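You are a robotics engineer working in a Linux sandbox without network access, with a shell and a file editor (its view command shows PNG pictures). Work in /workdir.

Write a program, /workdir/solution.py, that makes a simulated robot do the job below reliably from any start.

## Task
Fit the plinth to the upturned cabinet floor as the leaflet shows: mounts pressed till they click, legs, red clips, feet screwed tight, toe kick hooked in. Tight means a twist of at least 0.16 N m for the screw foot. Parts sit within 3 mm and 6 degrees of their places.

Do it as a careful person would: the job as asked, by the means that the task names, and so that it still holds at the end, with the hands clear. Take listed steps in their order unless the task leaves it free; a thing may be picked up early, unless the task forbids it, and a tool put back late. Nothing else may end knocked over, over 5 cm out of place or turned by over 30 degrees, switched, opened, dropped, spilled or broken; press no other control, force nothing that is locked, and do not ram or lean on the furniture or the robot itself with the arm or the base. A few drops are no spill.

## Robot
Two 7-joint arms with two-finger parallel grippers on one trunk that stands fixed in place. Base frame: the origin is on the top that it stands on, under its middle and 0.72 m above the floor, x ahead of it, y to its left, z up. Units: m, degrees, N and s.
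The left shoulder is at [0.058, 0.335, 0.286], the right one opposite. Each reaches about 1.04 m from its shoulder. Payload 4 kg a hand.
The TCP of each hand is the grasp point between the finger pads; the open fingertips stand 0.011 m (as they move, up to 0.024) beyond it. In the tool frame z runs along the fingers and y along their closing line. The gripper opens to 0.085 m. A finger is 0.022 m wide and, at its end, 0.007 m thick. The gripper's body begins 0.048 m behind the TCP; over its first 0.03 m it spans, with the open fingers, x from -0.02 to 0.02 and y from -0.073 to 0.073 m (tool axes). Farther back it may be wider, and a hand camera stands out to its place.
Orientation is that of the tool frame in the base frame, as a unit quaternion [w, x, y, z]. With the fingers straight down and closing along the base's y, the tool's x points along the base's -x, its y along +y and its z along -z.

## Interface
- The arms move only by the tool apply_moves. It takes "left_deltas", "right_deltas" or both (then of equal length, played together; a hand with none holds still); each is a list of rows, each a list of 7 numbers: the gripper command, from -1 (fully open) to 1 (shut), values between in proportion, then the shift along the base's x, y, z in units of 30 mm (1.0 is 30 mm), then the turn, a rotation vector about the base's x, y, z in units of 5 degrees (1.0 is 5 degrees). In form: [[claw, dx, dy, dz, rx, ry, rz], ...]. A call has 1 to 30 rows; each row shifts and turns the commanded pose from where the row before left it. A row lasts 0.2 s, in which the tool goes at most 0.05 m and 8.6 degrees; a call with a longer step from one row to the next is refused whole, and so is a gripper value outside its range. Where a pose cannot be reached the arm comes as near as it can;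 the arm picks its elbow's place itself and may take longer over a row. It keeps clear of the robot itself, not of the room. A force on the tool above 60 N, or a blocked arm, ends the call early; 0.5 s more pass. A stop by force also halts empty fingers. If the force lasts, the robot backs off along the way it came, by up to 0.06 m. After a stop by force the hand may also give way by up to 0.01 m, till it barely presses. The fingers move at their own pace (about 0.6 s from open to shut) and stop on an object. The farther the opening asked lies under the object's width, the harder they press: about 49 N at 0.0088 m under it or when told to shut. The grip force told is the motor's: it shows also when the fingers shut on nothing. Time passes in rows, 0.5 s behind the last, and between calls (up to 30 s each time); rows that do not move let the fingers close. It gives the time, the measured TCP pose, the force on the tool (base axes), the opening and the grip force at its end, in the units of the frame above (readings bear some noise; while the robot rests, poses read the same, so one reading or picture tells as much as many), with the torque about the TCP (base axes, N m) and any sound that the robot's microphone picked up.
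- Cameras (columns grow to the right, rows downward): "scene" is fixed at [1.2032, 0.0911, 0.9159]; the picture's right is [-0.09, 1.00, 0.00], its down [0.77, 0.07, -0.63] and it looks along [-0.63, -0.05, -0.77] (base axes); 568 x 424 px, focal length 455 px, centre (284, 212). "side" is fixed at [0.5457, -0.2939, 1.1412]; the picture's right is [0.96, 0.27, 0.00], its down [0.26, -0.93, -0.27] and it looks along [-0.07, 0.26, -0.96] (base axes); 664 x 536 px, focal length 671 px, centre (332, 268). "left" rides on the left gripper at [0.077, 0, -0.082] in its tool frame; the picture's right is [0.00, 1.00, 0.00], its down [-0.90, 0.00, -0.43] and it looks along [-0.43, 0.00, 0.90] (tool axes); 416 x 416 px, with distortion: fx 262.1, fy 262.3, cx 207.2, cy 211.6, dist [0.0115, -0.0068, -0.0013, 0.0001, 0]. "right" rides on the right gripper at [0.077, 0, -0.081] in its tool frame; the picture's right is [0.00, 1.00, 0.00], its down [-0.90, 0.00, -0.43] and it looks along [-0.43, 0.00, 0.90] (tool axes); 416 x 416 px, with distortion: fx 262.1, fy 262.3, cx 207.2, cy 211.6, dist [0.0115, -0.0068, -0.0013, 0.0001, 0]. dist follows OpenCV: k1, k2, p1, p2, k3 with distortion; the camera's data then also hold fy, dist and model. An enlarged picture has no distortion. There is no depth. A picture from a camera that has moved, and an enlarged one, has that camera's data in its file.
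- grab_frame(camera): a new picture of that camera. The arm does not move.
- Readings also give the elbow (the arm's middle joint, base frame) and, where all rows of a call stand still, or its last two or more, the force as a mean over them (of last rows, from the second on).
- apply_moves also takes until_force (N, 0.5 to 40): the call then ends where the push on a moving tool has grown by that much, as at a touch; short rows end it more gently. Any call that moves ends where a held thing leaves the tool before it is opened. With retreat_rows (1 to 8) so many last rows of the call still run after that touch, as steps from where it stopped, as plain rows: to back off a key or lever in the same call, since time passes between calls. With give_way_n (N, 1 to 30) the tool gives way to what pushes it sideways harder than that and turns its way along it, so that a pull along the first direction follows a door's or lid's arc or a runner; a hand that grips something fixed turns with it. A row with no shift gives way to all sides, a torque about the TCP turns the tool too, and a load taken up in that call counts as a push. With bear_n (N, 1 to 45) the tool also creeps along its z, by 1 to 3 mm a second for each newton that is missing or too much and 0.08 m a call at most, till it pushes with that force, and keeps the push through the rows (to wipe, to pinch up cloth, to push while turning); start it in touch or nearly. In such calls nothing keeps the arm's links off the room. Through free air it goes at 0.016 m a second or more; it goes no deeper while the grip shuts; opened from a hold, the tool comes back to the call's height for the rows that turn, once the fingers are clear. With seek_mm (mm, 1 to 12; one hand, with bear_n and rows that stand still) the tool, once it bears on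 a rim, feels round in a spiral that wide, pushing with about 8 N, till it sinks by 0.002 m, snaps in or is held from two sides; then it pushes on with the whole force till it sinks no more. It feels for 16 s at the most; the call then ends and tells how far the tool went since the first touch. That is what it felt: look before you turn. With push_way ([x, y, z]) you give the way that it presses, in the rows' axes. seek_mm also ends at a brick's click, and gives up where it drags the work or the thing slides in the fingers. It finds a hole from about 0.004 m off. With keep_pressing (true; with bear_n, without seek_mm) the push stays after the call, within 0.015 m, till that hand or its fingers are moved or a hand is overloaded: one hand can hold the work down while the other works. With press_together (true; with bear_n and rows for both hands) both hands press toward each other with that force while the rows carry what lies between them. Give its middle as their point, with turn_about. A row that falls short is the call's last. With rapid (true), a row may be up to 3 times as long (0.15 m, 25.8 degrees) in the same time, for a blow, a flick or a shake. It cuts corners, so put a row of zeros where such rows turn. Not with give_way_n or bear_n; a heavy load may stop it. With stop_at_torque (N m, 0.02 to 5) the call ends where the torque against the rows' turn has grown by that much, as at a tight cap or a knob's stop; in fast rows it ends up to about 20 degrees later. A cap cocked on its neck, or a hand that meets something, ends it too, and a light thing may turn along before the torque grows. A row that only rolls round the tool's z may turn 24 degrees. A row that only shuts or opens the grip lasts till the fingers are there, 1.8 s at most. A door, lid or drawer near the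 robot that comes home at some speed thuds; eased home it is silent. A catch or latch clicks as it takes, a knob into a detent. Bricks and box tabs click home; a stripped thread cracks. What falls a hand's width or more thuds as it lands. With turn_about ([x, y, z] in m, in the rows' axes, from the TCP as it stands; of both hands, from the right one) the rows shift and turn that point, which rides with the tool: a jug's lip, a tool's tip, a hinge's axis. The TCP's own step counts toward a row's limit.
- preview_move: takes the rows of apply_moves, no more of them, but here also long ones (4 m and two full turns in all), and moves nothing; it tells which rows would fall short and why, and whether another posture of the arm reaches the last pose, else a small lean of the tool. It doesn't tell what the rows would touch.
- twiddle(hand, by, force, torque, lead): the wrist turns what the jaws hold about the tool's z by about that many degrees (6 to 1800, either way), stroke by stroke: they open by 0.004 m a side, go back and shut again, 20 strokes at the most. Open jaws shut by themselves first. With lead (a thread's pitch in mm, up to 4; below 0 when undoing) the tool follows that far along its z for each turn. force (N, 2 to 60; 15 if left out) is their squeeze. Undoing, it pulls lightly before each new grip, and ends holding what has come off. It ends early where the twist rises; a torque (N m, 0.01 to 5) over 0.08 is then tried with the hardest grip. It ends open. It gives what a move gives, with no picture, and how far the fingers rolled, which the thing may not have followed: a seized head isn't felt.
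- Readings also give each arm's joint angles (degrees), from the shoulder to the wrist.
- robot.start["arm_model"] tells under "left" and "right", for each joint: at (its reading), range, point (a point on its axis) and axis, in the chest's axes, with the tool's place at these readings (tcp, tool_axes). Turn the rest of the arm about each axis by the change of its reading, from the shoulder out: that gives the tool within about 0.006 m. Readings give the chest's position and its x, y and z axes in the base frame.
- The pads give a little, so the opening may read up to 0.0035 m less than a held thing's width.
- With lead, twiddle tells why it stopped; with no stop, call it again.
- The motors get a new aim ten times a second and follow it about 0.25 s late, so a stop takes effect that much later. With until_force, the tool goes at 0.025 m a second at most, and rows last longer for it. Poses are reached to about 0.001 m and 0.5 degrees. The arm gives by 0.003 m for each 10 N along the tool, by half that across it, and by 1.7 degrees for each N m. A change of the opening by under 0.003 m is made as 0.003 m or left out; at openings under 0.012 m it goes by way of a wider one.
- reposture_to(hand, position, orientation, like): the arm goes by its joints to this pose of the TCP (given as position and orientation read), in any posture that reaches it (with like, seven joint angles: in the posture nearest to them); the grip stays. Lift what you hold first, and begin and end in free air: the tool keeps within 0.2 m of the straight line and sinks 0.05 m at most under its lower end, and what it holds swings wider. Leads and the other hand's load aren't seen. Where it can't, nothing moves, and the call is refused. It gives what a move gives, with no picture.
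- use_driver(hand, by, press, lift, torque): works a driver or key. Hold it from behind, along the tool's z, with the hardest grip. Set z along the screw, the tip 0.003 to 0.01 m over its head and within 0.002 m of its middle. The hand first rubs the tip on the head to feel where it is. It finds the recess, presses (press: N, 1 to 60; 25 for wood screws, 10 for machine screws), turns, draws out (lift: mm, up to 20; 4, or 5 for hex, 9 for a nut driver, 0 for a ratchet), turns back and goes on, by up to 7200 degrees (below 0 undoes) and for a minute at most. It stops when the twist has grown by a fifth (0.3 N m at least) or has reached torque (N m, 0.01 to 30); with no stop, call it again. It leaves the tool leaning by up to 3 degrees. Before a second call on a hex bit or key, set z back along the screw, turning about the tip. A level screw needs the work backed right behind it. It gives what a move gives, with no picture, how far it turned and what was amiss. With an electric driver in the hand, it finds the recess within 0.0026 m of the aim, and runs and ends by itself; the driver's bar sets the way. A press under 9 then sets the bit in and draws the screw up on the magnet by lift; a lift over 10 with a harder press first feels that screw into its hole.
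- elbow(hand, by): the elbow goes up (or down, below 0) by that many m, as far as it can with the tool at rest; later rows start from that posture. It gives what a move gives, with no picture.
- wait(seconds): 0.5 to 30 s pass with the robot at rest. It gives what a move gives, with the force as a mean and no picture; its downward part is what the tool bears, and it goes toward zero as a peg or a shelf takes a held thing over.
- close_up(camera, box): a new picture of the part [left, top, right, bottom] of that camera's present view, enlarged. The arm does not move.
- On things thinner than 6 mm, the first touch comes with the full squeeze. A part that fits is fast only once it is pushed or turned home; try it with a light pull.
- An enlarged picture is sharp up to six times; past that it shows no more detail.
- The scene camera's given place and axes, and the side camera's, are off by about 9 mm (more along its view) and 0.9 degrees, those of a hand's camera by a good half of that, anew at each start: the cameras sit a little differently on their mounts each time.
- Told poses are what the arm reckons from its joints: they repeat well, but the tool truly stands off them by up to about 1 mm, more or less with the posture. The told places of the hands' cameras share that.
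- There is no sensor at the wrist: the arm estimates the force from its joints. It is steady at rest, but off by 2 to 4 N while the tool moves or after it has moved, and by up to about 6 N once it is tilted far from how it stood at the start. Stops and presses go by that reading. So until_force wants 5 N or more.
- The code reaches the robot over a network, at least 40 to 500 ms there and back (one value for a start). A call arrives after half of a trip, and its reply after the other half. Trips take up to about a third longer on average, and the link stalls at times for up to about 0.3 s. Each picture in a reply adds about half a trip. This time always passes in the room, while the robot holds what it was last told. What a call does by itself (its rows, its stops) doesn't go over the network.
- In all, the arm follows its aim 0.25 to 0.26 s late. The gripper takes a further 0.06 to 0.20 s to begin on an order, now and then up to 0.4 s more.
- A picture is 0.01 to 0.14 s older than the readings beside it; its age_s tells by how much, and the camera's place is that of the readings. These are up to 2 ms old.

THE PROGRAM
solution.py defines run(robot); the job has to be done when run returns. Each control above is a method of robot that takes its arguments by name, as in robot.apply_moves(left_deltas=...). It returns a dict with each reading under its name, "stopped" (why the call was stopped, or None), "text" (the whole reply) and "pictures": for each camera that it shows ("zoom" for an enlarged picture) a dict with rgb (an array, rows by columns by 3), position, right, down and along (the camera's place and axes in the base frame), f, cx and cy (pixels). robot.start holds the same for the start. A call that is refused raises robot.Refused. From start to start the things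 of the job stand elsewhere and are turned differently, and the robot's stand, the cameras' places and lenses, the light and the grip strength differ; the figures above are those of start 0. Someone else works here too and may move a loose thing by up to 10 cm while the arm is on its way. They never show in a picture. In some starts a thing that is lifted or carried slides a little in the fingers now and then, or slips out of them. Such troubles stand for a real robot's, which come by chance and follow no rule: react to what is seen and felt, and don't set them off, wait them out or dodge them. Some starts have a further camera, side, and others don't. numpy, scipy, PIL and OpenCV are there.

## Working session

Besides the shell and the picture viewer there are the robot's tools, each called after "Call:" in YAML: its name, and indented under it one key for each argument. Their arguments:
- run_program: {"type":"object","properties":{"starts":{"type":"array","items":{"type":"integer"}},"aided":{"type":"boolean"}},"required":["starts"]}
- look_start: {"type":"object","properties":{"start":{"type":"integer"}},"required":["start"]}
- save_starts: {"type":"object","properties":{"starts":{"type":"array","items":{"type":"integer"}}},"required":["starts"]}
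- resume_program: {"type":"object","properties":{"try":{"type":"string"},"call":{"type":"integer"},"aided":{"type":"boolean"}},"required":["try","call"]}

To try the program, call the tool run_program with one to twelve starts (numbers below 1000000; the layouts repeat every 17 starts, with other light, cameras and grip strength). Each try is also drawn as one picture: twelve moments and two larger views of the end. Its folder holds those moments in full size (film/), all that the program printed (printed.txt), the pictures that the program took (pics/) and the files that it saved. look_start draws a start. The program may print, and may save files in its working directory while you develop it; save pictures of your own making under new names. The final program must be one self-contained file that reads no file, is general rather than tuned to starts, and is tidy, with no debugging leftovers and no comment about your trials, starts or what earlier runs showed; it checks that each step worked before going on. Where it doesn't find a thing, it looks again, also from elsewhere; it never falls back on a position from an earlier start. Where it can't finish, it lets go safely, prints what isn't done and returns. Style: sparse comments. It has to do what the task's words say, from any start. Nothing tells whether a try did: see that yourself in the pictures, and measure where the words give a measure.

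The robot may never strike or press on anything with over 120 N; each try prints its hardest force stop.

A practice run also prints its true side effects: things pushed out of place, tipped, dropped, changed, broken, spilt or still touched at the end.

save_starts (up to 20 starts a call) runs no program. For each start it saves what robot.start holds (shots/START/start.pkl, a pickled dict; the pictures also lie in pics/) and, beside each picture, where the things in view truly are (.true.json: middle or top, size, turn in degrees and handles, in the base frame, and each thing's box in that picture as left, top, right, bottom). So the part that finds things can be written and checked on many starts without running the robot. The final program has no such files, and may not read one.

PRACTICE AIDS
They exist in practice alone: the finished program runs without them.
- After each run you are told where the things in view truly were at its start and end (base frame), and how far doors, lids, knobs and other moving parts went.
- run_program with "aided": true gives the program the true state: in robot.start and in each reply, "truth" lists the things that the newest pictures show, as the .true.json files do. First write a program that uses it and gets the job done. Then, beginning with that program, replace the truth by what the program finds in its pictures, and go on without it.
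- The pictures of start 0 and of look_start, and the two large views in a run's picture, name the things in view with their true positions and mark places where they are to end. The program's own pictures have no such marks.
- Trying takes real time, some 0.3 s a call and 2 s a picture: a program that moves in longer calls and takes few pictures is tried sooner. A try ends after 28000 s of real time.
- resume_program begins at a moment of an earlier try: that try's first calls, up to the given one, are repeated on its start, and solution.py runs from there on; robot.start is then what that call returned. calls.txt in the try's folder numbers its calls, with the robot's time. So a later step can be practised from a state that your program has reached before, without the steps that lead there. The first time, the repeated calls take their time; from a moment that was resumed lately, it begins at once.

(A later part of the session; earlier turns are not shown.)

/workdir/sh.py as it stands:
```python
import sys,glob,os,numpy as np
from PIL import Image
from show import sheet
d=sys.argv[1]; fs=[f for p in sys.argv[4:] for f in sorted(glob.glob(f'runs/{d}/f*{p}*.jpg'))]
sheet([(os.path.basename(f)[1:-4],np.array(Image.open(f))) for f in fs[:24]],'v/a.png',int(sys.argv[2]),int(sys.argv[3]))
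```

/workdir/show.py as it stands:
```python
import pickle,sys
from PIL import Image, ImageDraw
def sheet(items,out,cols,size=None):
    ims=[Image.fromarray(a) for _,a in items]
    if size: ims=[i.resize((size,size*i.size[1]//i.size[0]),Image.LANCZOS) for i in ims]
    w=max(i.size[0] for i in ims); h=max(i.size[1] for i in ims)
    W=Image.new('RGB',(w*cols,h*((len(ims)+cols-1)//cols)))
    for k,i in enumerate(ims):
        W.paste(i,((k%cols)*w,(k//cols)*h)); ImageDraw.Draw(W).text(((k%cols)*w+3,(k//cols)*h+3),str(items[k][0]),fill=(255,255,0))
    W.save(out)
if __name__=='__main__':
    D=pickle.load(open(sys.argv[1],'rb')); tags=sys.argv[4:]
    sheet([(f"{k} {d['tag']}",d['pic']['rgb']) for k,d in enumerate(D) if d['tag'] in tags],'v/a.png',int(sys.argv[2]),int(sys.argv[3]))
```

```bash
cd /workdir && cat src/k_scout.py src/l_job.py
```

```text
# ---------------------------------------------------------------- keeping track of the parts

NEEDED = {MOUNT: 4, LEG: 4, CLIP: 2, FOOT: 4, KICK: 1}
SEARCHES = (((KICK,), (0.05,)), ((MOUNT, FOOT), (0.016,)), ((CLIP,), (0.008,)), ((LEG,), (0.013, 0.04)))
AT_REST = firm((8, 8, 1), (2, 2, 8))
SEATED = firm((3, 3, 0.7), (1.5, 1.5, 2))


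def patch(T, hx, hy):
    return place(T, grid(np.linspace(-hx, hx, 5), np.linspace(-hy, hy, 5), 0.035).reshape(-1, 3))


def corners(*things, margin=0.01):
    """Points round things that have a shape and a pose."""
    return np.vstack([place(T, shape.corners + margin * np.sign(shape.corners)) for shape, T in things])


class Scout:
    """Finds the jig and the parts, and finds them again when they have moved."""

    def __init__(self, rig):
        self.rig = rig

    def find_jig(self):
        rig = self.rig
        views = [camera.panorama(3) for camera in rig.fixed]
        tries = itertools.product((0.55, 0.4), (0, 0.2, -0.2))
        while True:
            for view in views:
                jig = find_floor(view)
                if jig is not None:
                    return jig, views
            middle = next(tries, None)
            if middle is None:
                raise Trouble("the cabinet floor was not found")
            views.append(rig.look(patch(pose((*middle, 0)), 0.15, 0.15), 0.5, views[len(rig.fixed):]))

    def survey(self):
        """Measures the cameras by the floor's holes and finds all that stands round the floor."""
        rig = self.rig
        jig, views = self.find_jig()
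        screen = outline(np.array([slab(-200, 200, 330, 400, 0, 230), slab(-160, 160, 152, 160, 0, 112)]))
        rig.fixtures = [Body(JIG, jig), Body(NEXT_TABLE, jig), Body([slab(-680, 640, -200, 480, 0, 130)], jig),
                        Body([slab(-280, 280, 240, 480, 0, 265)], jig, screen)]
        floor = patch(jig @ pose(0.02 * Y), 0.15, 0.12)
        for arm, x in zip(rig.arms[::-1], (-0.33, 0.35)):
            wide, near = [], []
            for _ in range(3):
                wide.append(rig.look(patch(jig @ pose((x, 0.055, 0)), 0.15, 0.2), 0.45, wide, [arm], 3))
            while len(near) < 2 or len(near) < 5 and np.sum(np.array(calibrate(near, jig)[1]) >= 6) < 2:
                near.append(rig.look(floor, 0.38, near + wide[-1:], [arm]))
            views += wide + near
        rig.jig, counts = calibrate(views, jig)
        rig.fixed = [camera for camera, count in zip(rig.fixed, counts) if count >= 6]
        views = [view for view in views if view.camera.arm or view.camera in rig.fixed]
        balance(views, rig.jig)
        rig.fixtures = []
        search = self.search(views)
        sheets = search.parts((LEAFLET,), (0.1,), most=1)
        stand = [Body(sheets[0].solids, sheets[0].T, LEAFLET.shape), easel(sheets[0].T)] if sheets else [
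            Body([slab(-280, 280, 240, 480, 0, 265)], rig.jig, screen)]
        rig.fixtures = [Body(JIG, rig.jig), Body(NEXT_TABLE, rig.jig), *stand, *search.heaps("orange")]
        self.update(views)

    def search(self, views, but=()):
        return Search(views, self.rig.jig, self.rig.known(but))

    def missing(self, kinds=tuple(NEEDED)):
        return sum(max(0, NEEDED[kind] - sum(part.kind is kind for part in self.rig.parts)) for kind in kinds)

    def loose(self, kind):
        held = [arm.load for arm in self.rig.arms]
        return [part for part in self.rig.parts if part.kind is kind and not part.seated and part not in held]

    def update(self, views):
        """Forgets the loose parts that are no longer where they were, and searches for all that are missing."""
        for part in [part for kind in NEEDED for part in self.loose(kind)]:
            some = [view for view in views if view.frames(part.T[:3, 3])]
            if len(some) > 1:
                T, worth = self.search(some, [part]).follow(part.kind, part.T, AT_REST / 10)
                if T is None and worth > 0.9:
                    self.rig.parts.remove(part)
                elif T is not None and worth > 1.5:
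                    part.T = T
        search = self.search(views)
        for higher in (0, 0.03, 0.06, 0.09):
            for kinds, heights in SEARCHES:
                self.rig.parts += search.parts(kinds, np.add(heights, higher), most=self.missing(kinds))

    def rescan(self, middle):
        """Looks at the bench round a point from three sides."""
        views = []
        for _ in range(3):
            views.append(self.rig.look(patch(pose(middle * (1, 1, 0)), 0.1, 0.1), 0.38, views))
        self.update(views + [camera.panorama(3) for camera in self.rig.fixed])

    def wanted(self, kind, near):
        """The loose parts of a kind; if none is known, the bench is searched from a point outward."""
        areas = place(self.rig.jig, grid((-0.48, -0.24, 0, 0.24, 0.48), (-0.03, 0.22)).reshape(-1, 3))
        for middle in sorted(areas, key=lambda middle: np.linalg.norm(middle - near)):
            if not self.loose(kind):
                self.rescan(middle)
        return self.loose(kind)

    def confirm(self, part, views, stiffness, shift, spin):
        """Refits a part; tells whether it is within so many mm and degrees of where it was thought to be."""
        T, _ = self.search(views, [part]).follow(part.kind, part.T, stiffness)
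        if T is None or np.any(np.greater(part.kind.apart(T, part.T), (shift * MM, spin))):
            return False
        part.T = T
        return True

    def glance(self, arm, *parts):
        return arm.camera.close_up(corners(*((part.shape, part.T) for part in parts)))

    def inspect(self, arm, views):
        """Measures how the part sits in the fingers, between whose pads it may have slid or turned."""
        part, R = arm.load, arm.T[:3, :3]
        search = self.search(views, [part])
        T, _ = search.follow(part.kind, part.T, firm((4, 0.3, 3), (1, 8, 1), R))
        if T is not None:
            part.T, arm.grip = T, inv(arm.T) @ T
        return T is not None
# ---------------------------------------------------------------- the job

TIGHT = 0.26
PITCH = 1.85
SCREWED = 0.011


def layout(jig):
    """All seats, in the leaflet's order."""
    def at(corner, z):
        return jig @ pose(corner + z * MM * Z)

    mounts = [Seat(MOUNT, at(corner, 38), 12) for corner in CORNERS]
    legs = [Seat(LEG, at(corner, 78.5), 19, [mount], (0, 0, 18)) for corner, mount in zip(CORNERS, mounts)]
    clips = [Seat(CLIP, at(corner, 64), 51, [leg], (0, 0, 28.5), 55) for corner, leg in zip(CORNERS[:2], legs)]
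    feet = [Seat(FOOT, at(corner, 132), 2, [leg], (0, 0, 41.5)) for corner, leg in zip(CORNERS, legs)]
    return mounts + legs + clips + feet + [Seat(KICK, at(-94.25 * MM * Y, 81), 13, clips, (0, -31, 8), 95)]


class Job:
    def __init__(self, robot):
        self.rig = Rig(robot)
        self.scout = Scout(self.rig)
        self.seats = []
        self.doubt = None

    # ---- taking

    def seize(self, arm, part, tool, grasp, width):
        """From in front of the part: comes in, shuts and checks the width."""
        start = arm.T
        arm.slide(backed(tool, np.linalg.norm(tool[:3, 3] - start[:3, 3]) - 0.005))
        arm.slide(tool, pace=0.005, until_force=10)
        if np.linalg.norm(arm.T[:3, 3] - tool[:3, 3]) < 0.003:
            opening = arm.width
            arm.jaws(0)
            if abs(arm.width - width) < 0.004:
                arm.load, arm.held, arm.grip = part, arm.width, inv(grasp)
                return
            arm.jaws(opening)
        arm.slide(start, pace=0.02)
        self.rig.failures.append((arm, tool))
        raise Trouble(f"the {arm.side} hand missed the {part.kind.name}")

    def take(self, kind, seats):
        loose = self.scout.wanted(kind, self.rig.jig[:3, 3])
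        if not loose:
            raise Stuck(f"a {kind.name} was not found")
        _, plan = Planner(self.rig, kind, seats, loose).pick(loose)
        if plan is None:
            self.doubt = loose[0]
            raise Trouble(f"no way to take a {kind.name}")
        part, arm, tool, grasp, width, spare, q = plan
        arm.other.park()
        self.travel(arm, q, tool)
        arm.jaws(width + 2 * spare)
        self.doubt, before = part, part.T
        if not self.scout.confirm(part, [self.scout.glance(arm, part)], AT_REST, 6, 10):
            raise Trouble(f"the {kind.name} has moved")
        self.seize(arm, part, part.T @ inv(before) @ tool, grasp, width)
        arm.slide(shifted(arm.T, LIFT * Z), pace=0.005, until_force=30)
        self.doubt = None
        self.scout.inspect(arm, [self.scout.glance(arm, part)])

    def travel(self, arm, q, tool):
        """Goes to a posture on the way to a tool pose, which is shunned if that fails."""
        try:
            arm.go(q)
        except Trouble:
            self.rig.failures.append((arm, tool))
            raise

    def release(self, arm):
        part, arm.load = arm.load, None
        arm.jaws(arm.held + 0.011)
        arm.slide(backed(arm.T, 0.02), pace=0.008)
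        arm.slide(backed(arm.T, BACK - 0.02), pace=0.02)
        return part

    def hand_over(self, arm, grasp, width, q, p):
        part, taker = arm.load, arm.other
        taker.park()
        tool = arm.forward(q)[2]
        self.travel(arm, q, tool)
        self.scout.inspect(arm, [self.scout.glance(arm, part)])
        taker.jaws(width + 0.012)
        self.rig.failures.append((arm, tool))
        taker.go(p)
        self.scout.confirm(part, [self.scout.glance(taker, part)], firm((2, 2, 2), (2, 2, 2)), 6, 8)
        self.seize(taker, part, part.T @ grasp, grasp, width)
        self.rig.failures.pop()
        self.release(arm)
        arm.park()
        self.scout.inspect(taker, [self.scout.glance(taker, part)])

    # ---- fitting

    def deliver(self, arm, seats):
        """Brings the held part to a seat if it can, else to a rest or to the other hand."""
        kind = arm.load.kind
        planner = Planner(self.rig, kind, seats)
        cost, plan = planner.put(arm, inv(arm.grip), arm.held)
        if cost > RESTING:
            cost, plan = min((cost, plan), planner.put(arm, inv(arm.grip), arm.held, True), key=lambda option: option[0])
        if cost > HANDING + 1:
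            other, meeting = planner.meeting(arm)
            if other < cost:
                return self.hand_over(arm, *meeting)
        if plan is None:
            raise Stuck(f"no way to set the {kind.name} down")
        seat, goal, q = plan
        arm.other.park()
        tool = goal @ inv(arm.grip)
        self.travel(arm, q, tool)
        self.rig.failures.append((arm, tool))
        if seat in seats:
            self.insert(arm, seat, goal)
        else:
            self.set_down(arm, goal)
        self.rig.failures.pop()

    def set_down(self, arm, goal):
        self.scout.inspect(arm, [self.scout.glance(arm, arm.load)])
        tool = goal @ inv(arm.grip)
        arm.slide(shifted(tool, 0.02 * Z))
        arm.slide(shifted(tool, -0.008 * Z), pace=0.002, until_force=8)
        part = self.release(arm)
        if not self.scout.confirm(part, [self.scout.glance(arm, part)], AT_REST, 6, 10):
            self.doubt = part

    def aim(self, arm, seat, goal, helped):
        """Measures the held part and what takes it in the same pictures; gives the goal as they show it."""
        part, bases = arm.load, [base.part for base in seat.bases]
        spots = np.vstack([corners((part.shape, part.T), *((base.shape, base.T) for base in bases)),
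                           place(goal, part.shape.corners)])
        views = [arm.camera.close_up(spots)]
        if helped:
            views.append(self.rig.look(spots, 0.3, views, [arm.other], 1))
            arm.other.park()
        self.scout.inspect(arm, views)
        if not bases:
            holes = place(self.rig.jig, HOLES)
            misses = [spot - hole for view in views for spot in dark_spots(view, goal[:3, 3], 0.04) for hole in holes
                      if np.linalg.norm(spot - hole) < 0.005]
            return shifted(goal, np.mean(misses, 0) if misses else 0)
        for base in bases:
            self.scout.confirm(base, views, SEATED, 5, 6)
        seen = np.array([place(base.T, seat.mouth) for base in bases])
        meant = np.array([place(base.kind.nearest(base.T, base.part.T), seat.mouth) for base in seat.bases])
        if len(bases) > 1:
            spin = heading(seen[1] - seen[0]) - heading(meant[1] - meant[0])
        else:
            spin = heading(bases[0].kind.nearest(bases[0].T, seat.T)[:3, 0]) - heading(seat.T[:3, 0])
        return pose(goal[:3, 3] + (seen - meant).mean(0) * (1, 1, 0), turn(Z, wrap(spin)) @ goal[:3, :3])

    def insert(self, arm, seat, nominal):
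        part = arm.load
        for attempt in range(3):
            goal = self.aim(arm, seat, nominal, attempt > 0 or part.kind is KICK)
            tool = goal @ inv(arm.grip)
            if tilt(tool) > STEEPEST[part.kind] + 8:
                raise Trouble(f"the {part.kind.name} has turned in the fingers")
            arm.slide(shifted(tool, seat.hover * Z))
            arm.slide(shifted(tool, (seat.depth + 0.008) * Z), pace=0.005, until_force=10)
            arm.settle()
            free = arm.force
            arm.slide(shifted(tool, -0.008 * Z), pace=0.002, until_force=9)
            if part.T[2, 3] - goal[2, 3] < 0.003:
                break
            arm.slide(shifted(arm.T, seat.hover * Z), pace=0.01)
            arm.slide(peeping(tool, seat.hover))
        else:
            raise Trouble(f"the {part.kind.name} did not go in")
        if part.kind is MOUNT and not self.press(arm, free):
            raise Trouble("the mount did not click")
        if part.kind is FOOT:
            self.catch(arm)
        self.release(arm)
        part.T = part.kind.nearest(seat.T, part.T)
        if not self.scout.confirm(part, [self.scout.glance(arm, part)], SEATED, 4, 6):
            self.doubt = part
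            raise Trouble(f"the {part.kind.name} is not in its place")
        seat.part, part.seated, seat.done = part, True, part.kind is not FOOT
        if part.kind is FOOT:
            self.tighten(arm, seat)

    def press(self, arm, free):
        """Pushes down, harder and harder; tells whether it clicked."""
        self.rig.heard.clear()
        for _ in range(16):
            if "snap" in self.rig.heard or arm.force[2] - free[2] > 50:
                break
            arm.slide(shifted(arm.aim, -0.004 * Z), pace=0.002)
        arm.slide(arm.T, pace=0.004)
        return "snap" in self.rig.heard

    def catch(self, arm):
        """The first half turn of a foot, without letting go."""
        count = CATCH // 8
        arm.rows([(0, 0, -(PITCH * 8 / 360 + 0.1) / 30, 0, 0, -8 / 5)] * count, arm.aim,
                 turn_about=(arm.load.T[:3, 3] - arm.T[:3, 3]).tolist(), stop_at_torque=0.5)
        arm.aim = arm.T

    def tighten(self, arm, seat):
        part = seat.part
        R = align(arm.T[:3, 2], -Z) @ arm.T[:3, :3]
        tool = pose(part.T[:3, 3] + (0.001 + fingertip(0.042)) * Z, R)
        arm.slide(backed(tool, 0.04))
        arm.jaws(0.054)
        arm.slide(tool, pace=0.005, until_force=10)
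        for _ in range(4):
            reply = self.rig.call("twiddle", hand=arm.side, by=1080, force=20, torque=TIGHT, lead=PITCH)
            arm.aim = arm.T
            if "twist" in (reply["stopped"] or ""):
                seat.done = True
                break
        arm.jaws(0.054)
        arm.slide(backed(arm.T), pace=0.02)
        part.T = shifted(seat.T, -SCREWED * Z)
        if not self.scout.confirm(part, [self.scout.glance(arm, part)], firm((3, 3, 3), (2, 2, 2)), 3, 6):
            raise Trouble("the foot is not down")

    # ---- the whole

    def recover(self):
        """Clears up after a step that failed, and looks at what it may have moved."""
        for arm in self.rig.arms:
            if arm.load and not arm.holding:
                self.doubt, arm.load = arm.load, None
                arm.jaws(arm.held + 0.011)
                arm.slide(shifted(arm.T, 0.06 * Z), pace=0.01)
        if self.doubt and not any(arm.load for arm in self.rig.arms):
            part, self.doubt = self.doubt, None
            self.rig.parts.remove(part)
            self.scout.rescan(part.T[:3, 3])

    def work(self):
        for arm in self.rig.arms:
            arm.slide(shifted(arm.T, max(0, 0.38 - arm.T[2, 3]) * Z))
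        for arm in self.rig.arms:
            arm.park()
        self.scout.survey()
        self.seats = layout(self.rig.jig)
        self.assemble()

    def assemble(self):
        troubles = 0
        while troubles < 20:
            waiting = [seat for seat in self.seats if not seat.done]
            if not waiting:
                return
            seats = [seat for seat in waiting if seat.kind is waiting[0].kind]
            holder = next((arm for arm in self.rig.arms if arm.load), None)
            try:
                if self.doubt or holder and not holder.holding:
                    self.recover()
                    self.doubt = None
                elif holder:
                    self.deliver(holder, seats)
                else:
                    self.take(waiting[0].kind, seats)
            except Trouble as trouble:
                print(f"Trying again: {trouble}.")
                troubles += 1
        raise Stuck("too much went wrong")


def run(robot):
    job = Job(robot)
    try:
        job.work()
    except (Trouble, Stuck) as reason:
        print(f"Stopped: {reason}.")
    for arm in job.rig.arms:
        arm.park()
```

```bash
cd /workdir && cat runs/016_start8/log.txt | cut -c1-220 | head -120; grep -n twiddle runs/016_start8/mycalls.txt | cut -c1-420
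```

```text
[486s #371] == take real 1 cpu 1
[500s #377]   confirm clip ok col 0.98 out 0.80 w 1.0 moved [-0.5 -0.8  0.2] [-0.2 -0.1 -0. ] err [ 0.5 -0.2  0.5] tilt 0.2/0 yaw -0.2
[500s #377] seize left clip at [401.6 -87.6  22.5] tilt 0 grasp tilt 0 width 36
[510s #382]   inspect clip ok col 0.90 out 0.96 w 0.8 moved [-0.1  0.3  0.2] [0.5 0.1 0.1] err [ 0.6 -0.8  0.5] tilt 0.4/0 yaw -0.3
[511s #383] == deliver real 23 cpu 1
[519s #385] insert left clip at [115. -45.  64.] tilt 0
[519s #386]   inspect clip ok col 0.88 out 0.93 w 0.3 moved [-0.  -0.1  0. ] [-0.1  0.3  0.1] err [-0.  -0.3  0.8] tilt 0.3/0 yaw 0.2
[519s #386]   confirm leg ok col 0.99 out 0.94 w 0.1 moved [0.1 0.2 0. ] [-0.1 -0.2 -0. ] err [ 0.3  0.3 -0.4] tilt 0.4/0 yaw -0.3
[519s #386]   aim [0.6 0.6 0. ] [ 0.   0.  -0.3]
[534s #394]   confirm clip ok col 0.94 out 0.91 w 0.1 moved [1.  0.7 0.1] [ 0.   0.  -0.3] err [ 0.  -0.7  0.1] tilt 0.0/0 yaw -0.4
[535s #395] == take real 51 cpu 2
[547s #400]   confirm clip ok col 0.93 out 0.83 w 1.0 moved [-0.2  0.3  0.2] [-0.2  0.   0. ] err [ 0.  -0.2  0.4] tilt 0.5/0 yaw 0.0
[547s #400] seize left clip at [ 224.4 -138.9   22.5] tilt 15 grasp tilt 15 width 57
[558s #405]   inspect clip ok col 0.88 out 0.93 w 0.8 moved [ 0.2 -0.3 -0.9] [ 0.3  0.1 -0. ] err [ 0.9 -0.4  1. ] tilt 1.2/1 yaw -0.3
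[559s #406] == deliver real 77 cpu 5
[571s #409] insert left clip at [-115.  -45.   64.] tilt 15
[571s #410]   inspect clip ok col 0.93 out 0.97 w 0.8 moved [ 0.1  0.1 -0.2] [ 0.2 -0.3 -0.1] err [-0.1 -0.3  0.2] tilt 0.4/1 yaw -0.3
[571s #410]   confirm leg NONE col 0.00 out 0.81 w 0.0 moved [-0.7 -0.2  0.1] [-0.1 -0.1  0.1] err [-0.4 -0.2 -0.4] tilt 0.2/0 yaw 0.2
[571s #410]   aim [0.9 0.4 0. ] [0.  0.  0.1]
[586s #418]   confirm clip ok col 0.87 out 0.82 w 0.3 moved [0.9 0.4 0. ] [ 0.7 -0.4 -0.1] err [-0.3  0.   0.1] tilt 0.8/0 yaw -0.1
[587s #419] == take real 118 cpu 6
[598s #424]   confirm foot ok col 0.76 out 0.79 w 1.0 moved [-0.5 -0.  -1.1] [-1.  -0.2  0. ] err [ 0.2 -0.1 -0.9] tilt 0.5/0 yaw 0.0
[598s #424] seize left foot at [309.3 -93.5  27.1] tilt 0 grasp tilt 0 width 43
[608s #429]   inspect foot ok col 0.96 out 0.81 w 0.8 moved [-0.   0.   0.9] [ 0.6  0.1 -0. ] err [-0.9  0.8 -1.3] tilt 0.4/0 yaw 0.0
[609s #430] == deliver real 144 cpu 12
[617s #432] insert left foot at [115. -45. 132.] tilt 1
[617s #433]   inspect foot ok col 0.93 out 0.78 w 0.3 moved [0.5 0.1 0.5] [-0. -0.  0.] err [-0.2 -0.3 -0.5] tilt 0.1/0 yaw 0.0
[617s #433]   confirm leg ok col 0.91 out 0.82 w 0.1 moved [-0.   0.   0.1] [ 0.1 -0.1 -0. ] err [ 0.3 -0.7 -0.3] tilt 0.5/0 yaw -0.3
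[617s #433]   aim [0.4 0.7 0. ] [ 0.   0.  -0.3]
[633s #442]   confirm foot ok col 0.96 out 0.85 w 0.6 moved [-0.2  0.5 -0.4] [-0.2  0.3  0. ] err [-0.6  0.2  0.6] tilt 0.3/0 yaw 0.0
[633s #442] tighten left
[813s #451]   confirm foot NONE col 0.27 out 0.88 w 0.5 moved [0.  0.5 0.5] [-0.1  0.1  0. ] err [-0.5  0.2  0.5] tilt 0.1/0 yaw 0.0
[813s #451] PRINT Trying again: the foot is not down.
[815s #452] == take real 451 cpu 13
[830s #458]   confirm foot ok col 0.92 out 0.86 w 1.0 moved [ 0.1 -0.1 -0.9] [-0.5 -1.2 -0. ] err [ 0.3 -0.2 -0.9] tilt 1.2/0 yaw 0.0
[830s #458] seize right foot at [-228.    95.9   27.1] tilt 1 grasp tilt 0 width 43
[840s #463]   inspect foot ok col 0.92 out 0.92 w 0.8 moved [-0.5  0.2 -0.6] [0.2 0.8 0. ] err [-0.4  0.2  0. ] tilt 0.4/0 yaw 0.0
[842s #464] == deliver real 477 cpu 18
[848s #466] insert right foot at [-115.   65.  132.] tilt 1
[848s #467]   inspect foot ok col 0.96 out 0.89 w 0.8 moved [-0.1 -0.2 -0.3] [-0.8  0.5 -0. ] err [-0.3 -1.1 -1.5] tilt 0.9/0 yaw 0.0
[848s #467]   confirm leg ok col 0.91 out 0.81 w 0.2 moved [-0.3  0.  -0. ] [-0.   0.2 -0. ] err [ 0.3  0.1 -0.5] tilt 0.0/0 yaw -0.1
[848s #467]   aim [0.  0.3 0. ] [ 0.  0. -0.]
[863s #476]   confirm foot ok col 0.97 out 0.86 w 0.7 moved [ 0.  -0.1 -0.5] [-0.3  0.2 -0. ] err [ 0.3 -1.3  0.5] tilt 0.3/0 yaw 0.0
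[863s #476] tighten right
[1044s #485]   confirm foot ok col 0.98 out 0.86 w 0.6 moved [-0.2  0.1 -0. ] [-0.2 -0.1  0. ] err [ 0.1 -0.1 -0. ] tilt 0.2/0 yaw 0.0
[1046s #486] == take real 790 cpu 18
[1060s #492]   confirm foot ok col 0.95 out 0.84 w 1.0 moved [-0.2  0.  -0.9] [-0.7 -0.4 -0. ] err [ 0.4 -0.1 -0.9] tilt 0.5/0 yaw 0.0
[1060s #492] seize left foot at [283.2 -15.7  27.1] tilt 1 grasp tilt 0 width 43
[1070s #497]   inspect foot ok col 0.99 out 0.86 w 0.8 moved [-0.  -0.1  0.2] [0.7 0.4 0. ] err [-0.4  0.3 -0.9] tilt 0.3/0 yaw 0.0
[1072s #498] == deliver real 815 cpu 22
[1079s #500] insert left foot at [115.  65. 132.] tilt 1
[1079s #501]   inspect foot ok col 1.00 out 0.81 w 0.1 moved [0.3 0.1 0.2] [ 0.1 -0.4 -0. ] err [-0.4 -0.7 -0.1] tilt 0.5/1 yaw 0.0
[1079s #501]   confirm leg ok col 0.97 out 0.81 w 0.2 moved [ 0.1 -0.2  0.1] [ 0.2 -0.3 -0.1] err [ 0.4 -0.4 -0.3] tilt 0.5/0 yaw -0.0
[1079s #501]   aim [0.5 0.6 0. ] [0. 0. 0.]
[1094s #510]   confirm foot ok col 0.76 out 0.84 w 0.7 moved [-0.   0.5 -0. ] [-0.1  0.2  0. ] err [-0.5 -0.7  1. ] tilt 0.2/0 yaw 0.0
[1094s #510] tighten left
[1270s #516] NOTE twiddle left it has come off its thread and is still held {}
[1284s #520]   confirm foot ok col 0.45 out 0.85 w 0.6 moved [0.2 0.7 0.3] [-0.2  0.1 -0. ] err [-0.2 -0.5  0.3] tilt 0.2/0 yaw 0.0
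[1286s #521] == take real 1129 cpu 23
[1297s #527]   confirm foot ok col 0.88 out 0.89 w 1.0 moved [0.4 0.3 0. ] [-0. -0. -0.] err [ 0.4 -0.  -0.5] tilt 0.3/0 yaw 0.0
[1297s #527] seize right foot at [-409.9  164.6   27.5] tilt 0 grasp tilt 0 width 43
[1307s #532]   inspect foot ok col 0.95 out 0.93 w 0.8 moved [-0.1  0.   0.1] [-0.1  0.2 -0. ] err [-0.1 -0.2 -0.3] tilt 0.2/0 yaw 0.0
[1308s #533] == deliver real 1149 cpu 24
[1313s #535] insert right foot at [-115.  -45.  132.] tilt 0
[1313s #536]   inspect foot ok col 0.93 out 0.89 w 0.8 moved [-0.2 -0.4 -0.5] [-0.6  0.3 -0. ] err [-0.5 -0.4 -1.2] tilt 0.6/0 yaw 0.0
[1313s #536]   confirm leg ok col 0.77 out 0.82 w 0.1 moved [-1.2 -0.3 -0. ] [ 0.2 -0.1 -0.5] err [ 0.1 -0.2 -0.5] tilt 0.3/0 yaw 0.5
[1313s #536]   aim [-0.3 -0.   0. ] [ 0.   0.  -0.4]
[1329s #545]   confirm foot ok col 0.68 out 0.86 w 0.6 moved [-0.7 -0.9 -0.4] [-0.3  0.1  0. ] err [-0.4 -1.2  0.6] tilt 0.3/0 yaw 0.0
[1329s #545] tighten right
[1509s #554]   confirm foot ok col 0.85 out 0.82 w 0.6 moved [-0.3 -0.3  0.1] [-0.1 -0.1  0. ] err [ 0.  -0.6  0.1] tilt 0.1/0 yaw 0.0
[1510s #555] == take real 1456 cpu 24
[1520s #559]   confirm toe kick ok col 0.99 out 0.85 w 0.7 moved [ 0.2 -0.5 -0.1] [ 0.3  0.1 -0. ] err [ 0.6 -0.7 -0.3] tilt 0.2/0 yaw -0.1
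[1520s #559] seize right toe kick at [ -0.6 155.1  62.7] tilt 15 grasp tilt 15 width 8
[1530s #564]   inspect toe kick ok col 0.99 out 0.98 w 0.3 moved [-0. -0.  0.] [ 0.6 -0.1 -0.1] err [-0.4 -1.1 -1.2] tilt 0.9/0 yaw 0.0
[1531s #565] == deliver real 1480 cpu 29
[1537s #568] insert right toe kick at [  0.  -94.2  81. ] tilt 14
[1550s #576]   inspect toe kick NONE col 0.27 out 0.96 w 1.2 moved [-0.   0.4  1.5] [-0.8 -0.1  0.1] err [-0.1  0.   0.4] tilt 1.0/1 yaw -0.1
[1550s #576]   confirm clip ok col 0.60 out 0.80 w 0.1 moved [-1.4 -0.2 -0.3] [-0.2 -0.  -3. ] err [ 0.3  0.2 -0.2] tilt 0.7/0 yaw -1.1
[1550s #576]   confirm clip NONE col -0.03 out 0.83 w 0.3 moved [-0.6  0.  -0.7] [ 0.3  1.1 -0.2] err [ 0.4  0.3 -0.9] tilt 1.2/0 yaw 1.4
[1550s #576]   aim [ 0.2 -0.6  0. ] [ 0.   0.  -0.4]
[1564s #584]   confirm toe kick ok col 1.00 out 0.83 w 0.7 moved [ 0.4 -0.3 -0.1] [ 0.   0.2 -0.4] err [ 0.3 -0.6 -0.1] tilt 0.2/0 yaw -0.5
[1564s #584] END real 1525 cpu 30 done 15
107:[697s #446]    twiddle left {'by': 1080} p [117.5 -45.7 151. ] F [ 1.7  1.2 -0.1] w 62.0 q [  5.  51. -46.  71.  37.  72. 160.]  
108:[757s #447]    twiddle left {'by': 1080} p [114.5 -44.3 148.9] F [ 1.3  0.9 -1.5] w 62.4 q [  5.  51. -46.  72.  36.  70. 160.]  
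109:[811s #448]    twiddle left {'by': 1080} p [116.7 -44.7 147.8] F [ 1.6  1.6 -1.2] w 62.9 q [ -3.  45. -26.  73.  20.  65.  85.] the twist at the wrist rose to the torque asked for 
154:[929s #480]    twiddle right {'by': 1080} p [-114.5   64.4  150. ] F [1.7 0.3 0.5] w 62.0 q [ 63.  44. -56.  89.  39.  67. 175.]  
155:[989s #481]    twiddle right {'by': 1080} p [-114.3   65.3  147.7] F [2.2 1.2 0. ] w 62.0 q [ 58.  41. -45.  89.  31.  63. 171.]  
156:[1042s #482]    twiddle right {'by': 1080} p [-113.7   66.   146.7] F [1.5 0.2 1.5] w 62.0 q [ 44.  37. -22.  88.  16.  59.  83.] the twist at the wrist rose to the torque asked for 
200:[1160s #514]    twiddle left {'by': 1080} p [114.6  64.7 150.9] F [ 1.2 -0.6 -0.8] w 61.6 q [ 14.  45. -61.  95.  43.  65. 173.]  
201:[1220s #515]    twiddle left {'by': 1080} p [115.9  64.6 148.7] F [-1.5 -0.8  0.8] w 61.6 q [ 14.  46. -61.  95.  43.  65. 174.]  
202:[1270s #516]    twiddle left {'by': 1080} p [116.8  65.1 148.1] F [-0.5  1.2  2.4] w 42.8 q [ -3.  34. -28.  96.  19.  55.  67.] it has come off its thread and is still held 
203:[1270s #516] NOTE twiddle left it has come off its thread and is still held {}
204:[1282s #517]    twiddle left {'by': 1080} p [116.9  65.3 147.7] F [-0.5  1.8 -0.4] w 62.4 q [ -2.  34. -30.  96.  21.  55.  74.] the twist at the wrist rose to the torque asked for 
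248:[1393s #549]    twiddle right {'by': 1080} p [-115.1  -45.1  150.6] F [ 2.2 -0.2  0.5] w 61.6 q [ 42.  50. -37.  65.  29.  73. 164.]  
249:[1453s #550]    twiddle right {'by': 1080} p [-116.3  -43.4  149.1] F [1.3 0.6 0.6] w 61.6 q [ 43.  50. -37.  66.  28.  72. 164.]  
250:[1507s #551]    twiddle right {'by': 1080} p [-113.8  -42.9  147.7] F [ 1.4 -0.3  0.5] w 62.4 q [ 34.  47. -16.  66.  12.  68.  86.] the twist at the wrist rose to the torque asked for 
```

```bash
cd /workdir && nproc && free -m && df -h /workdir | tail -1 && ls runs && ls runs/016_start8 | head -30 && head -c 1500 runs/016_start8/calls.txt
```

```text
2
               total        used        free      shared  buff/cache   available
Mem:            3984         278        3785          13          88        3706
Swap:              0           0           0
/dev/vda        252G  2.9G   79G   4% /
002_start0
003_start0
004_start0
005_start0
007_start1
007_start15
007_start50
007_start9
008_start1
009_start1
010_start6
011_start12
011_start9
012_start0
012_start1
012_start10
012_start11
012_start2
012_start3
012_start4
012_start5
012_start6
012_start7
012_start8
012_start9
013_start13
013_start14
013_start15
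013_start50
014_start8
015_start8
016_start8
c0371.pkl
c0383.pkl
c0395.pkl
c0406.pkl
c0419.pkl
c0430.pkl
c0452.pkl
c0464.pkl
c0486.pkl
c0498.pkl
c0521.pkl
c0533.pkl
c0555.pkl
c0565.pkl
calls.txt
f0377_1confirm0.jpg
f0382_2inspect0.jpg
f0386_3inspect0.jpg
f0386_4confirm0.jpg
f0394_5confirm0.jpg
f0400_6confirm0.jpg
f0405_7inspect0.jpg
f0410_8inspect0.jpg
f0410_9confirm0.jpg
f0418_10confirm0.jpg
f0424_11confirm0.jpg
f0429_12inspect0.jpg
f0433_13inspect0.jpg
f0433_14confirm0.jpg
f0442_15confirm0.jpg
1 1.2 s apply_moves
2 2.4 s apply_moves
3 6.0 s reposture_to
4 7.0 s wait
5 11.9 s reposture_to
6 13.0 s wait
7 13.1 s close_up
8 13.3 s close_up
9 13.5 s close_up
10 13.7 s close_up
11 13.8 s close_up
12 14.0 s close_up
13 14.2 s close_up
14 14.4 s close_up
15 14.6 s close_up
16 14.8 s close_up
17 15.0 s close_up
18 15.2 s close_up
19 15.4 s close_up
20 15.6 s close_up
21 15.8 s close_up
22 16.0 s close_up
23 16.2 s close_up
24 16.4 s close_up
25 19.3 s reposture_to
26 20.4 s wait
27 20.5 s close_up
28 20.7 s close_up
29 20.8 s close_up
30 21.0 s close_up
31 21.2 s close_up
32 21.3 s close_up
33 21.5 s close_up
34 21.6 s close_up
35 21.8 s close_up
36 25.1 s reposture_to
37 26.2 s wait
38 26.3 s close_up
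39 26.4 s close_up
40 26.6 s close_up
41 26.7 s close_up
42 26.9 s close_up
43 27.1 s close_up
44 27.2 s close_up
45 27.4 s close_up
46 27.5 s close_up
47 32.9 s reposture_to
48 33.9 s wait
49 34.0 s close_up
50 34.2 s close_up
51 34.4 s close_up
52 34.5 s close_up
53 34.7 s close_up
54 34.8 s close_up
55 35.0 s close_up
56 35.2 s close_up
57 35.3 s close_up
58 39.5 s reposture_to
59 40.6 s wait
60 40.7 s close_up
61 40.8 s close_up
62 41.0 s close_up
63 41.1 s close_up
64 46.1 s reposture_to
65 47.2 s wait
66 47.3 s close_up
67 47.5 s close_up
68 47.6 s close_up
69 47.8 s close_up
70 52.6 s reposture_to
71 53.7 s wait
72 55.9 s reposture_to
73 56.9 s wait
74 57.0 s close_up
75 57.2 s close_up
76 57.4 s close_up
77 57.5 s close_up
78 57.7 s close_up
79 57.8 s close_up
80 58.
```

```bash
cd /workdir && python3 sh.py runs/016_start8 4 400 'f0451*' 'f0410_9*' 'f0520*' 'f0576*' && cat dev.py | head -80
```

```text
Traceback (most recent call last):
  File "/workdir/sh.py", line 5, in <module>
    sheet([(os.path.basename(f)[1:-4],np.array(Image.open(f))) for f in fs[:24]],'v/a.png',int(sys.argv[2]),int(sys.argv[3]))
    ~~~~~^^^^^^^^^^^^^^^^^^^^^^^^^^^^^^^^^^^^^^^^^^^^^^^^^^^^^^^^^^^^^^^^^^^^^^^^^^^^^^^^^^^^^^^^^^^^^^^^^^^^^^^^^^^^^^^^^^^^
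  File "/workdir/show.py", line 6, in sheet
    w=max(i.size[0] for i in ims); h=max(i.size[1] for i in ims)
ValueError: max() iterable argument is empty
```

View /workdir/v/a.png

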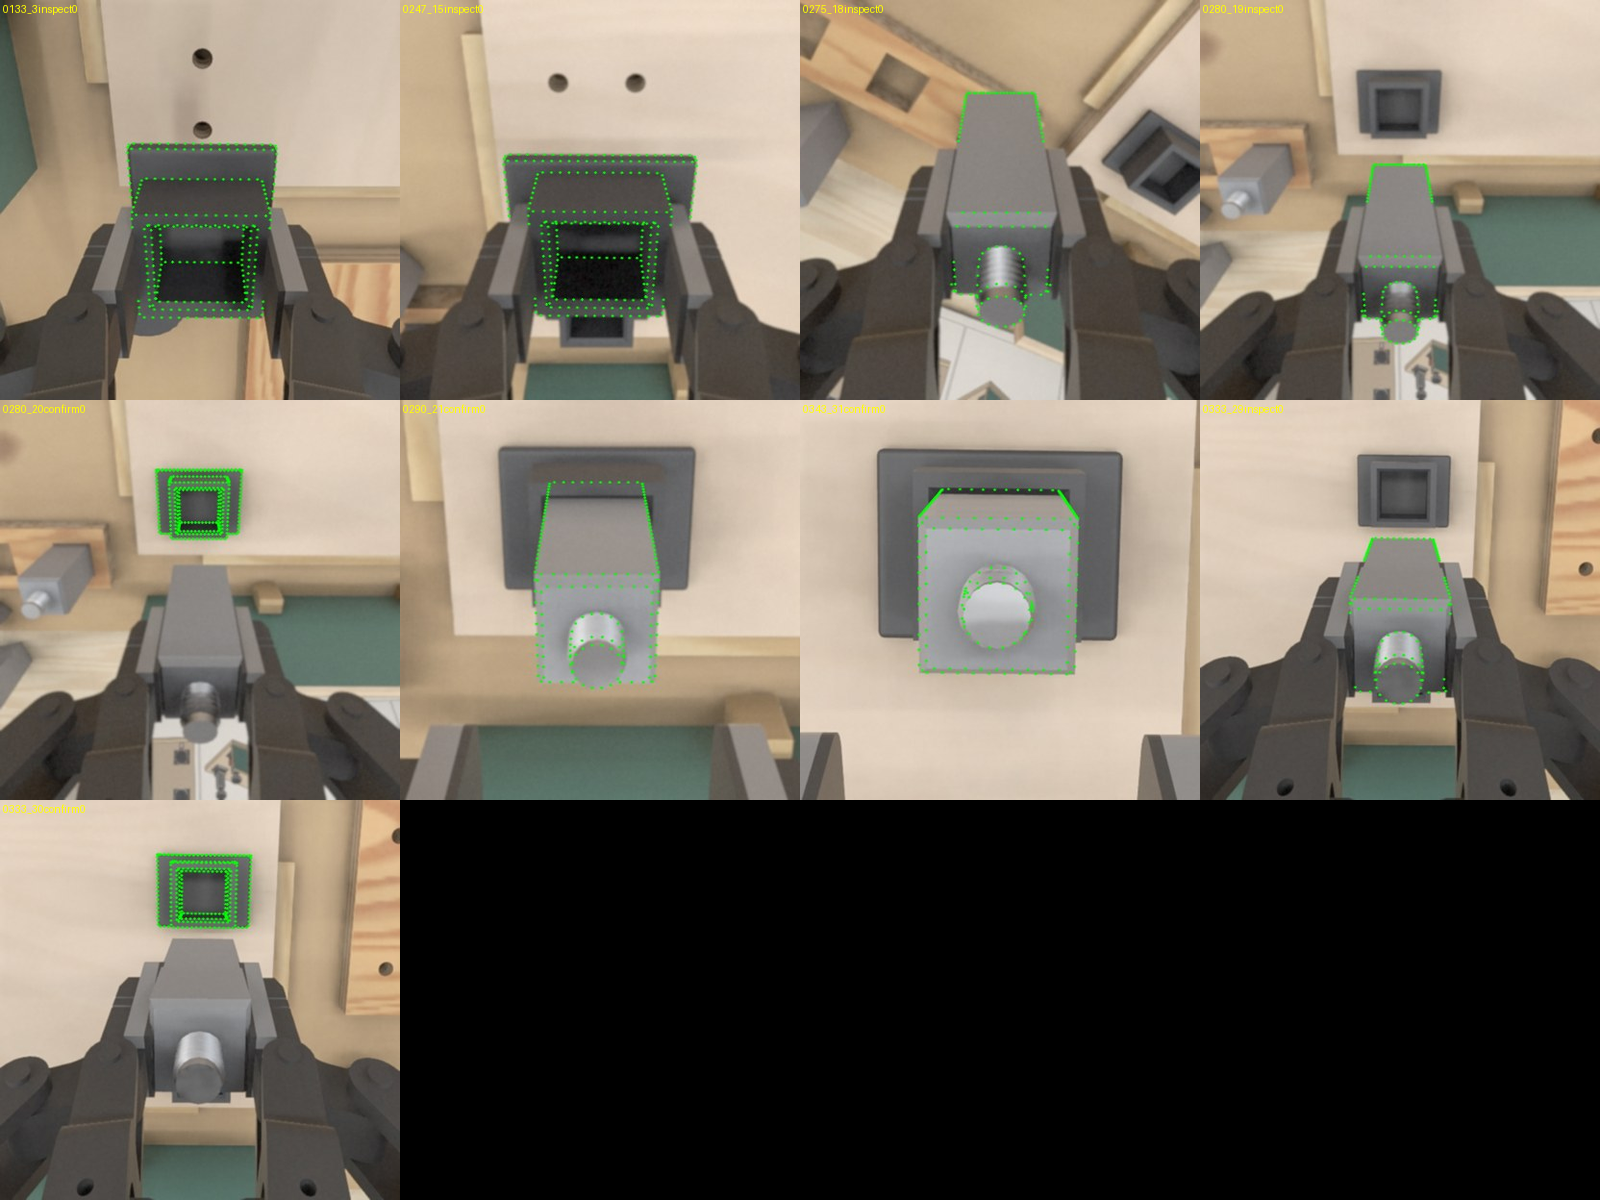

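```bash
cd /workdir && cat sh.py dev.py show.py && python3 sh.py runs/016_start8 4 400 0451 0410_9 0520 0576
```

```text
import sys,glob,os,numpy as np
from PIL import Image
from show import sheet
d=sys.argv[1]; fs=[f for p in sys.argv[4:] for f in sorted(glob.glob(f'runs/{d}/f*{p}*.jpg'))]
sheet([(os.path.basename(f)[1:-4],np.array(Image.open(f))) for f in fs[:24]],'v/a.png',int(sys.argv[2]),int(sys.argv[3]))
import glob,pickle,sys,time
import numpy as np
np.set_printoptions(precision=4,suppress=True,linewidth=170)
for _f in sorted(glob.glob('/workdir/src/*.py')): exec(compile(open(_f).read(),_f,'exec'),globals())
from show import sheet
def overlay(view,items,scale=1):
    im=np.clip(255*(view.rgb/255)**0.6,0,255).astype(np.uint8)
    if scale!=1: im=cv2.resize(im,None,fx=scale,fy=scale,interpolation=cv2.INTER_CUBIC)
    for shape,T in items:
        P,_,ol=in_sight(shape,T,view); ol=ol.any(1)
        for p,o in zip((view.project(P)+.5)*scale-.5,ol):
            cv2.circle(im,(int(p[0]*16),int(p[1]*16)),12,(0,255,0) if o else (0,200,255),-1,cv2.LINE_AA,4)
    return im
class FakeCam:
    def __init__(s,name,told): s.name=name; s.told=s.mount=told; s.arm=name in('left','right')
CH=[Chain([.06,.33,.2858]),Chain([.06,-.33,.2858])]
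def load(path):
    D=pickle.load(open(path,'rb')); cams={}; views=[]
    for d in D['views']:
        c=cams.setdefault(d['cam'],FakeCam(d['cam'],d['told'])); v=View(d['pic'],c,d['tool'])
        v.hands=[(hand(w).shape,T) for w,T in d['hands']]; v.links=np.vstack([x for c,q in zip(CH,d['q']) for x in Arm.links(c,q)[:2]]); v.q=d['q']; views.append(v)
    return views,D['truth']
def u8(v): return np.clip(v.rgb,0,255).astype(np.uint8)
ALL=list(range(16))+[50]
def survey(s):
    d,J,m=pickle.load(open(f'/workdir/data/{s}.pkl','rb')); vs,tr=load(d+'/survey.pkl')
    for v in vs: v.camera.mount=m[v.camera.name]; v.T=v.tool@v.camera.mount
    return vs,tr,J
def crops(views,items,centre,r=.06,size=230,mask=None):
    out=[]
    for k,v in enumerate(views):
        if not v.shows(np.array([centre]))[0]: continue
        c=v.project(np.array(centre)); h=r*v.f/v.depth(np.array(centre)); s=size/2/h
        A=np.array([[s,0,size/2-s*c[0]],[0,s,size/2-s*c[1]]])
        rgb=255*(v.rgb/255)**.7
        if mask is not None: rgb=rgb*(.5+.5*mask[v][...,None]/255)
        im=np.ascontiguousarray(np.clip(cv2.warpAffine(rgb,A,(size,size)),0,255).astype(np.uint8))
        for (shape,T),col in zip(items,[(0,255,0),(255,0,255),(255,255,0)]*9):
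            for p in v.project(in_sight(shape,T,v)[0])*s+A[:,2]: cv2.circle(im,(int(p[0]*16),int(p[1]*16)),10,col,-1,cv2.LINE_AA,4)
        out.append((k,im))
    return out
import pickle,sys
from PIL import Image, ImageDraw
def sheet(items,out,cols,size=None):
    ims=[Image.fromarray(a) for _,a in items]
    if size: ims=[i.resize((size,size*i.size[1]//i.size[0]),Image.LANCZOS) for i in ims]
    w=max(i.size[0] for i in ims); h=max(i.size[1] for i in ims)
    W=Image.new('RGB',(w*cols,h*((len(ims)+cols-1)//cols)))
    for k,i in enumerate(ims):
        W.paste(i,((k%cols)*w,(k//cols)*h)); ImageDraw.Draw(W).text(((k%cols)*w+3,(k//cols)*h+3),str(items[k][0]),fill=(255,255,0))
    W.save(out)
if __name__=='__main__':
    D=pickle.load(open(sys.argv[1],'rb')); tags=sys.argv[4:]
    sheet([(f"{k} {d['tag']}",d['pic']['rgb']) for k,d in enumerate(D) if d['tag'] in tags],'v/a.png',int(sys.argv[2]),int(sys.argv[3]))Traceback (most recent call last):
  File "/workdir/sh.py", line 5, in <module>
    sheet([(os.path.basename(f)[1:-4],np.array(Image.open(f))) for f in fs[:24]],'v/a.png',int(sys.argv[2]),int(sys.argv[3]))
    ~~~~~^^^^^^^^^^^^^^^^^^^^^^^^^^^^^^^^^^^^^^^^^^^^^^^^^^^^^^^^^^^^^^^^^^^^^^^^^^^^^^^^^^^^^^^^^^^^^^^^^^^^^^^^^^^^^^^^^^^^
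  File "/workdir/show.py", line 6, in sheet
    w=max(i.size[0] for i in ims); h=max(i.size[1] for i in ims)
ValueError: max() iterable argument is empty
```

```bash
cd /workdir && python3 sh.py 016_start8 4 400 0451 0410_9 0520 0576
```

```text
(no output)
```

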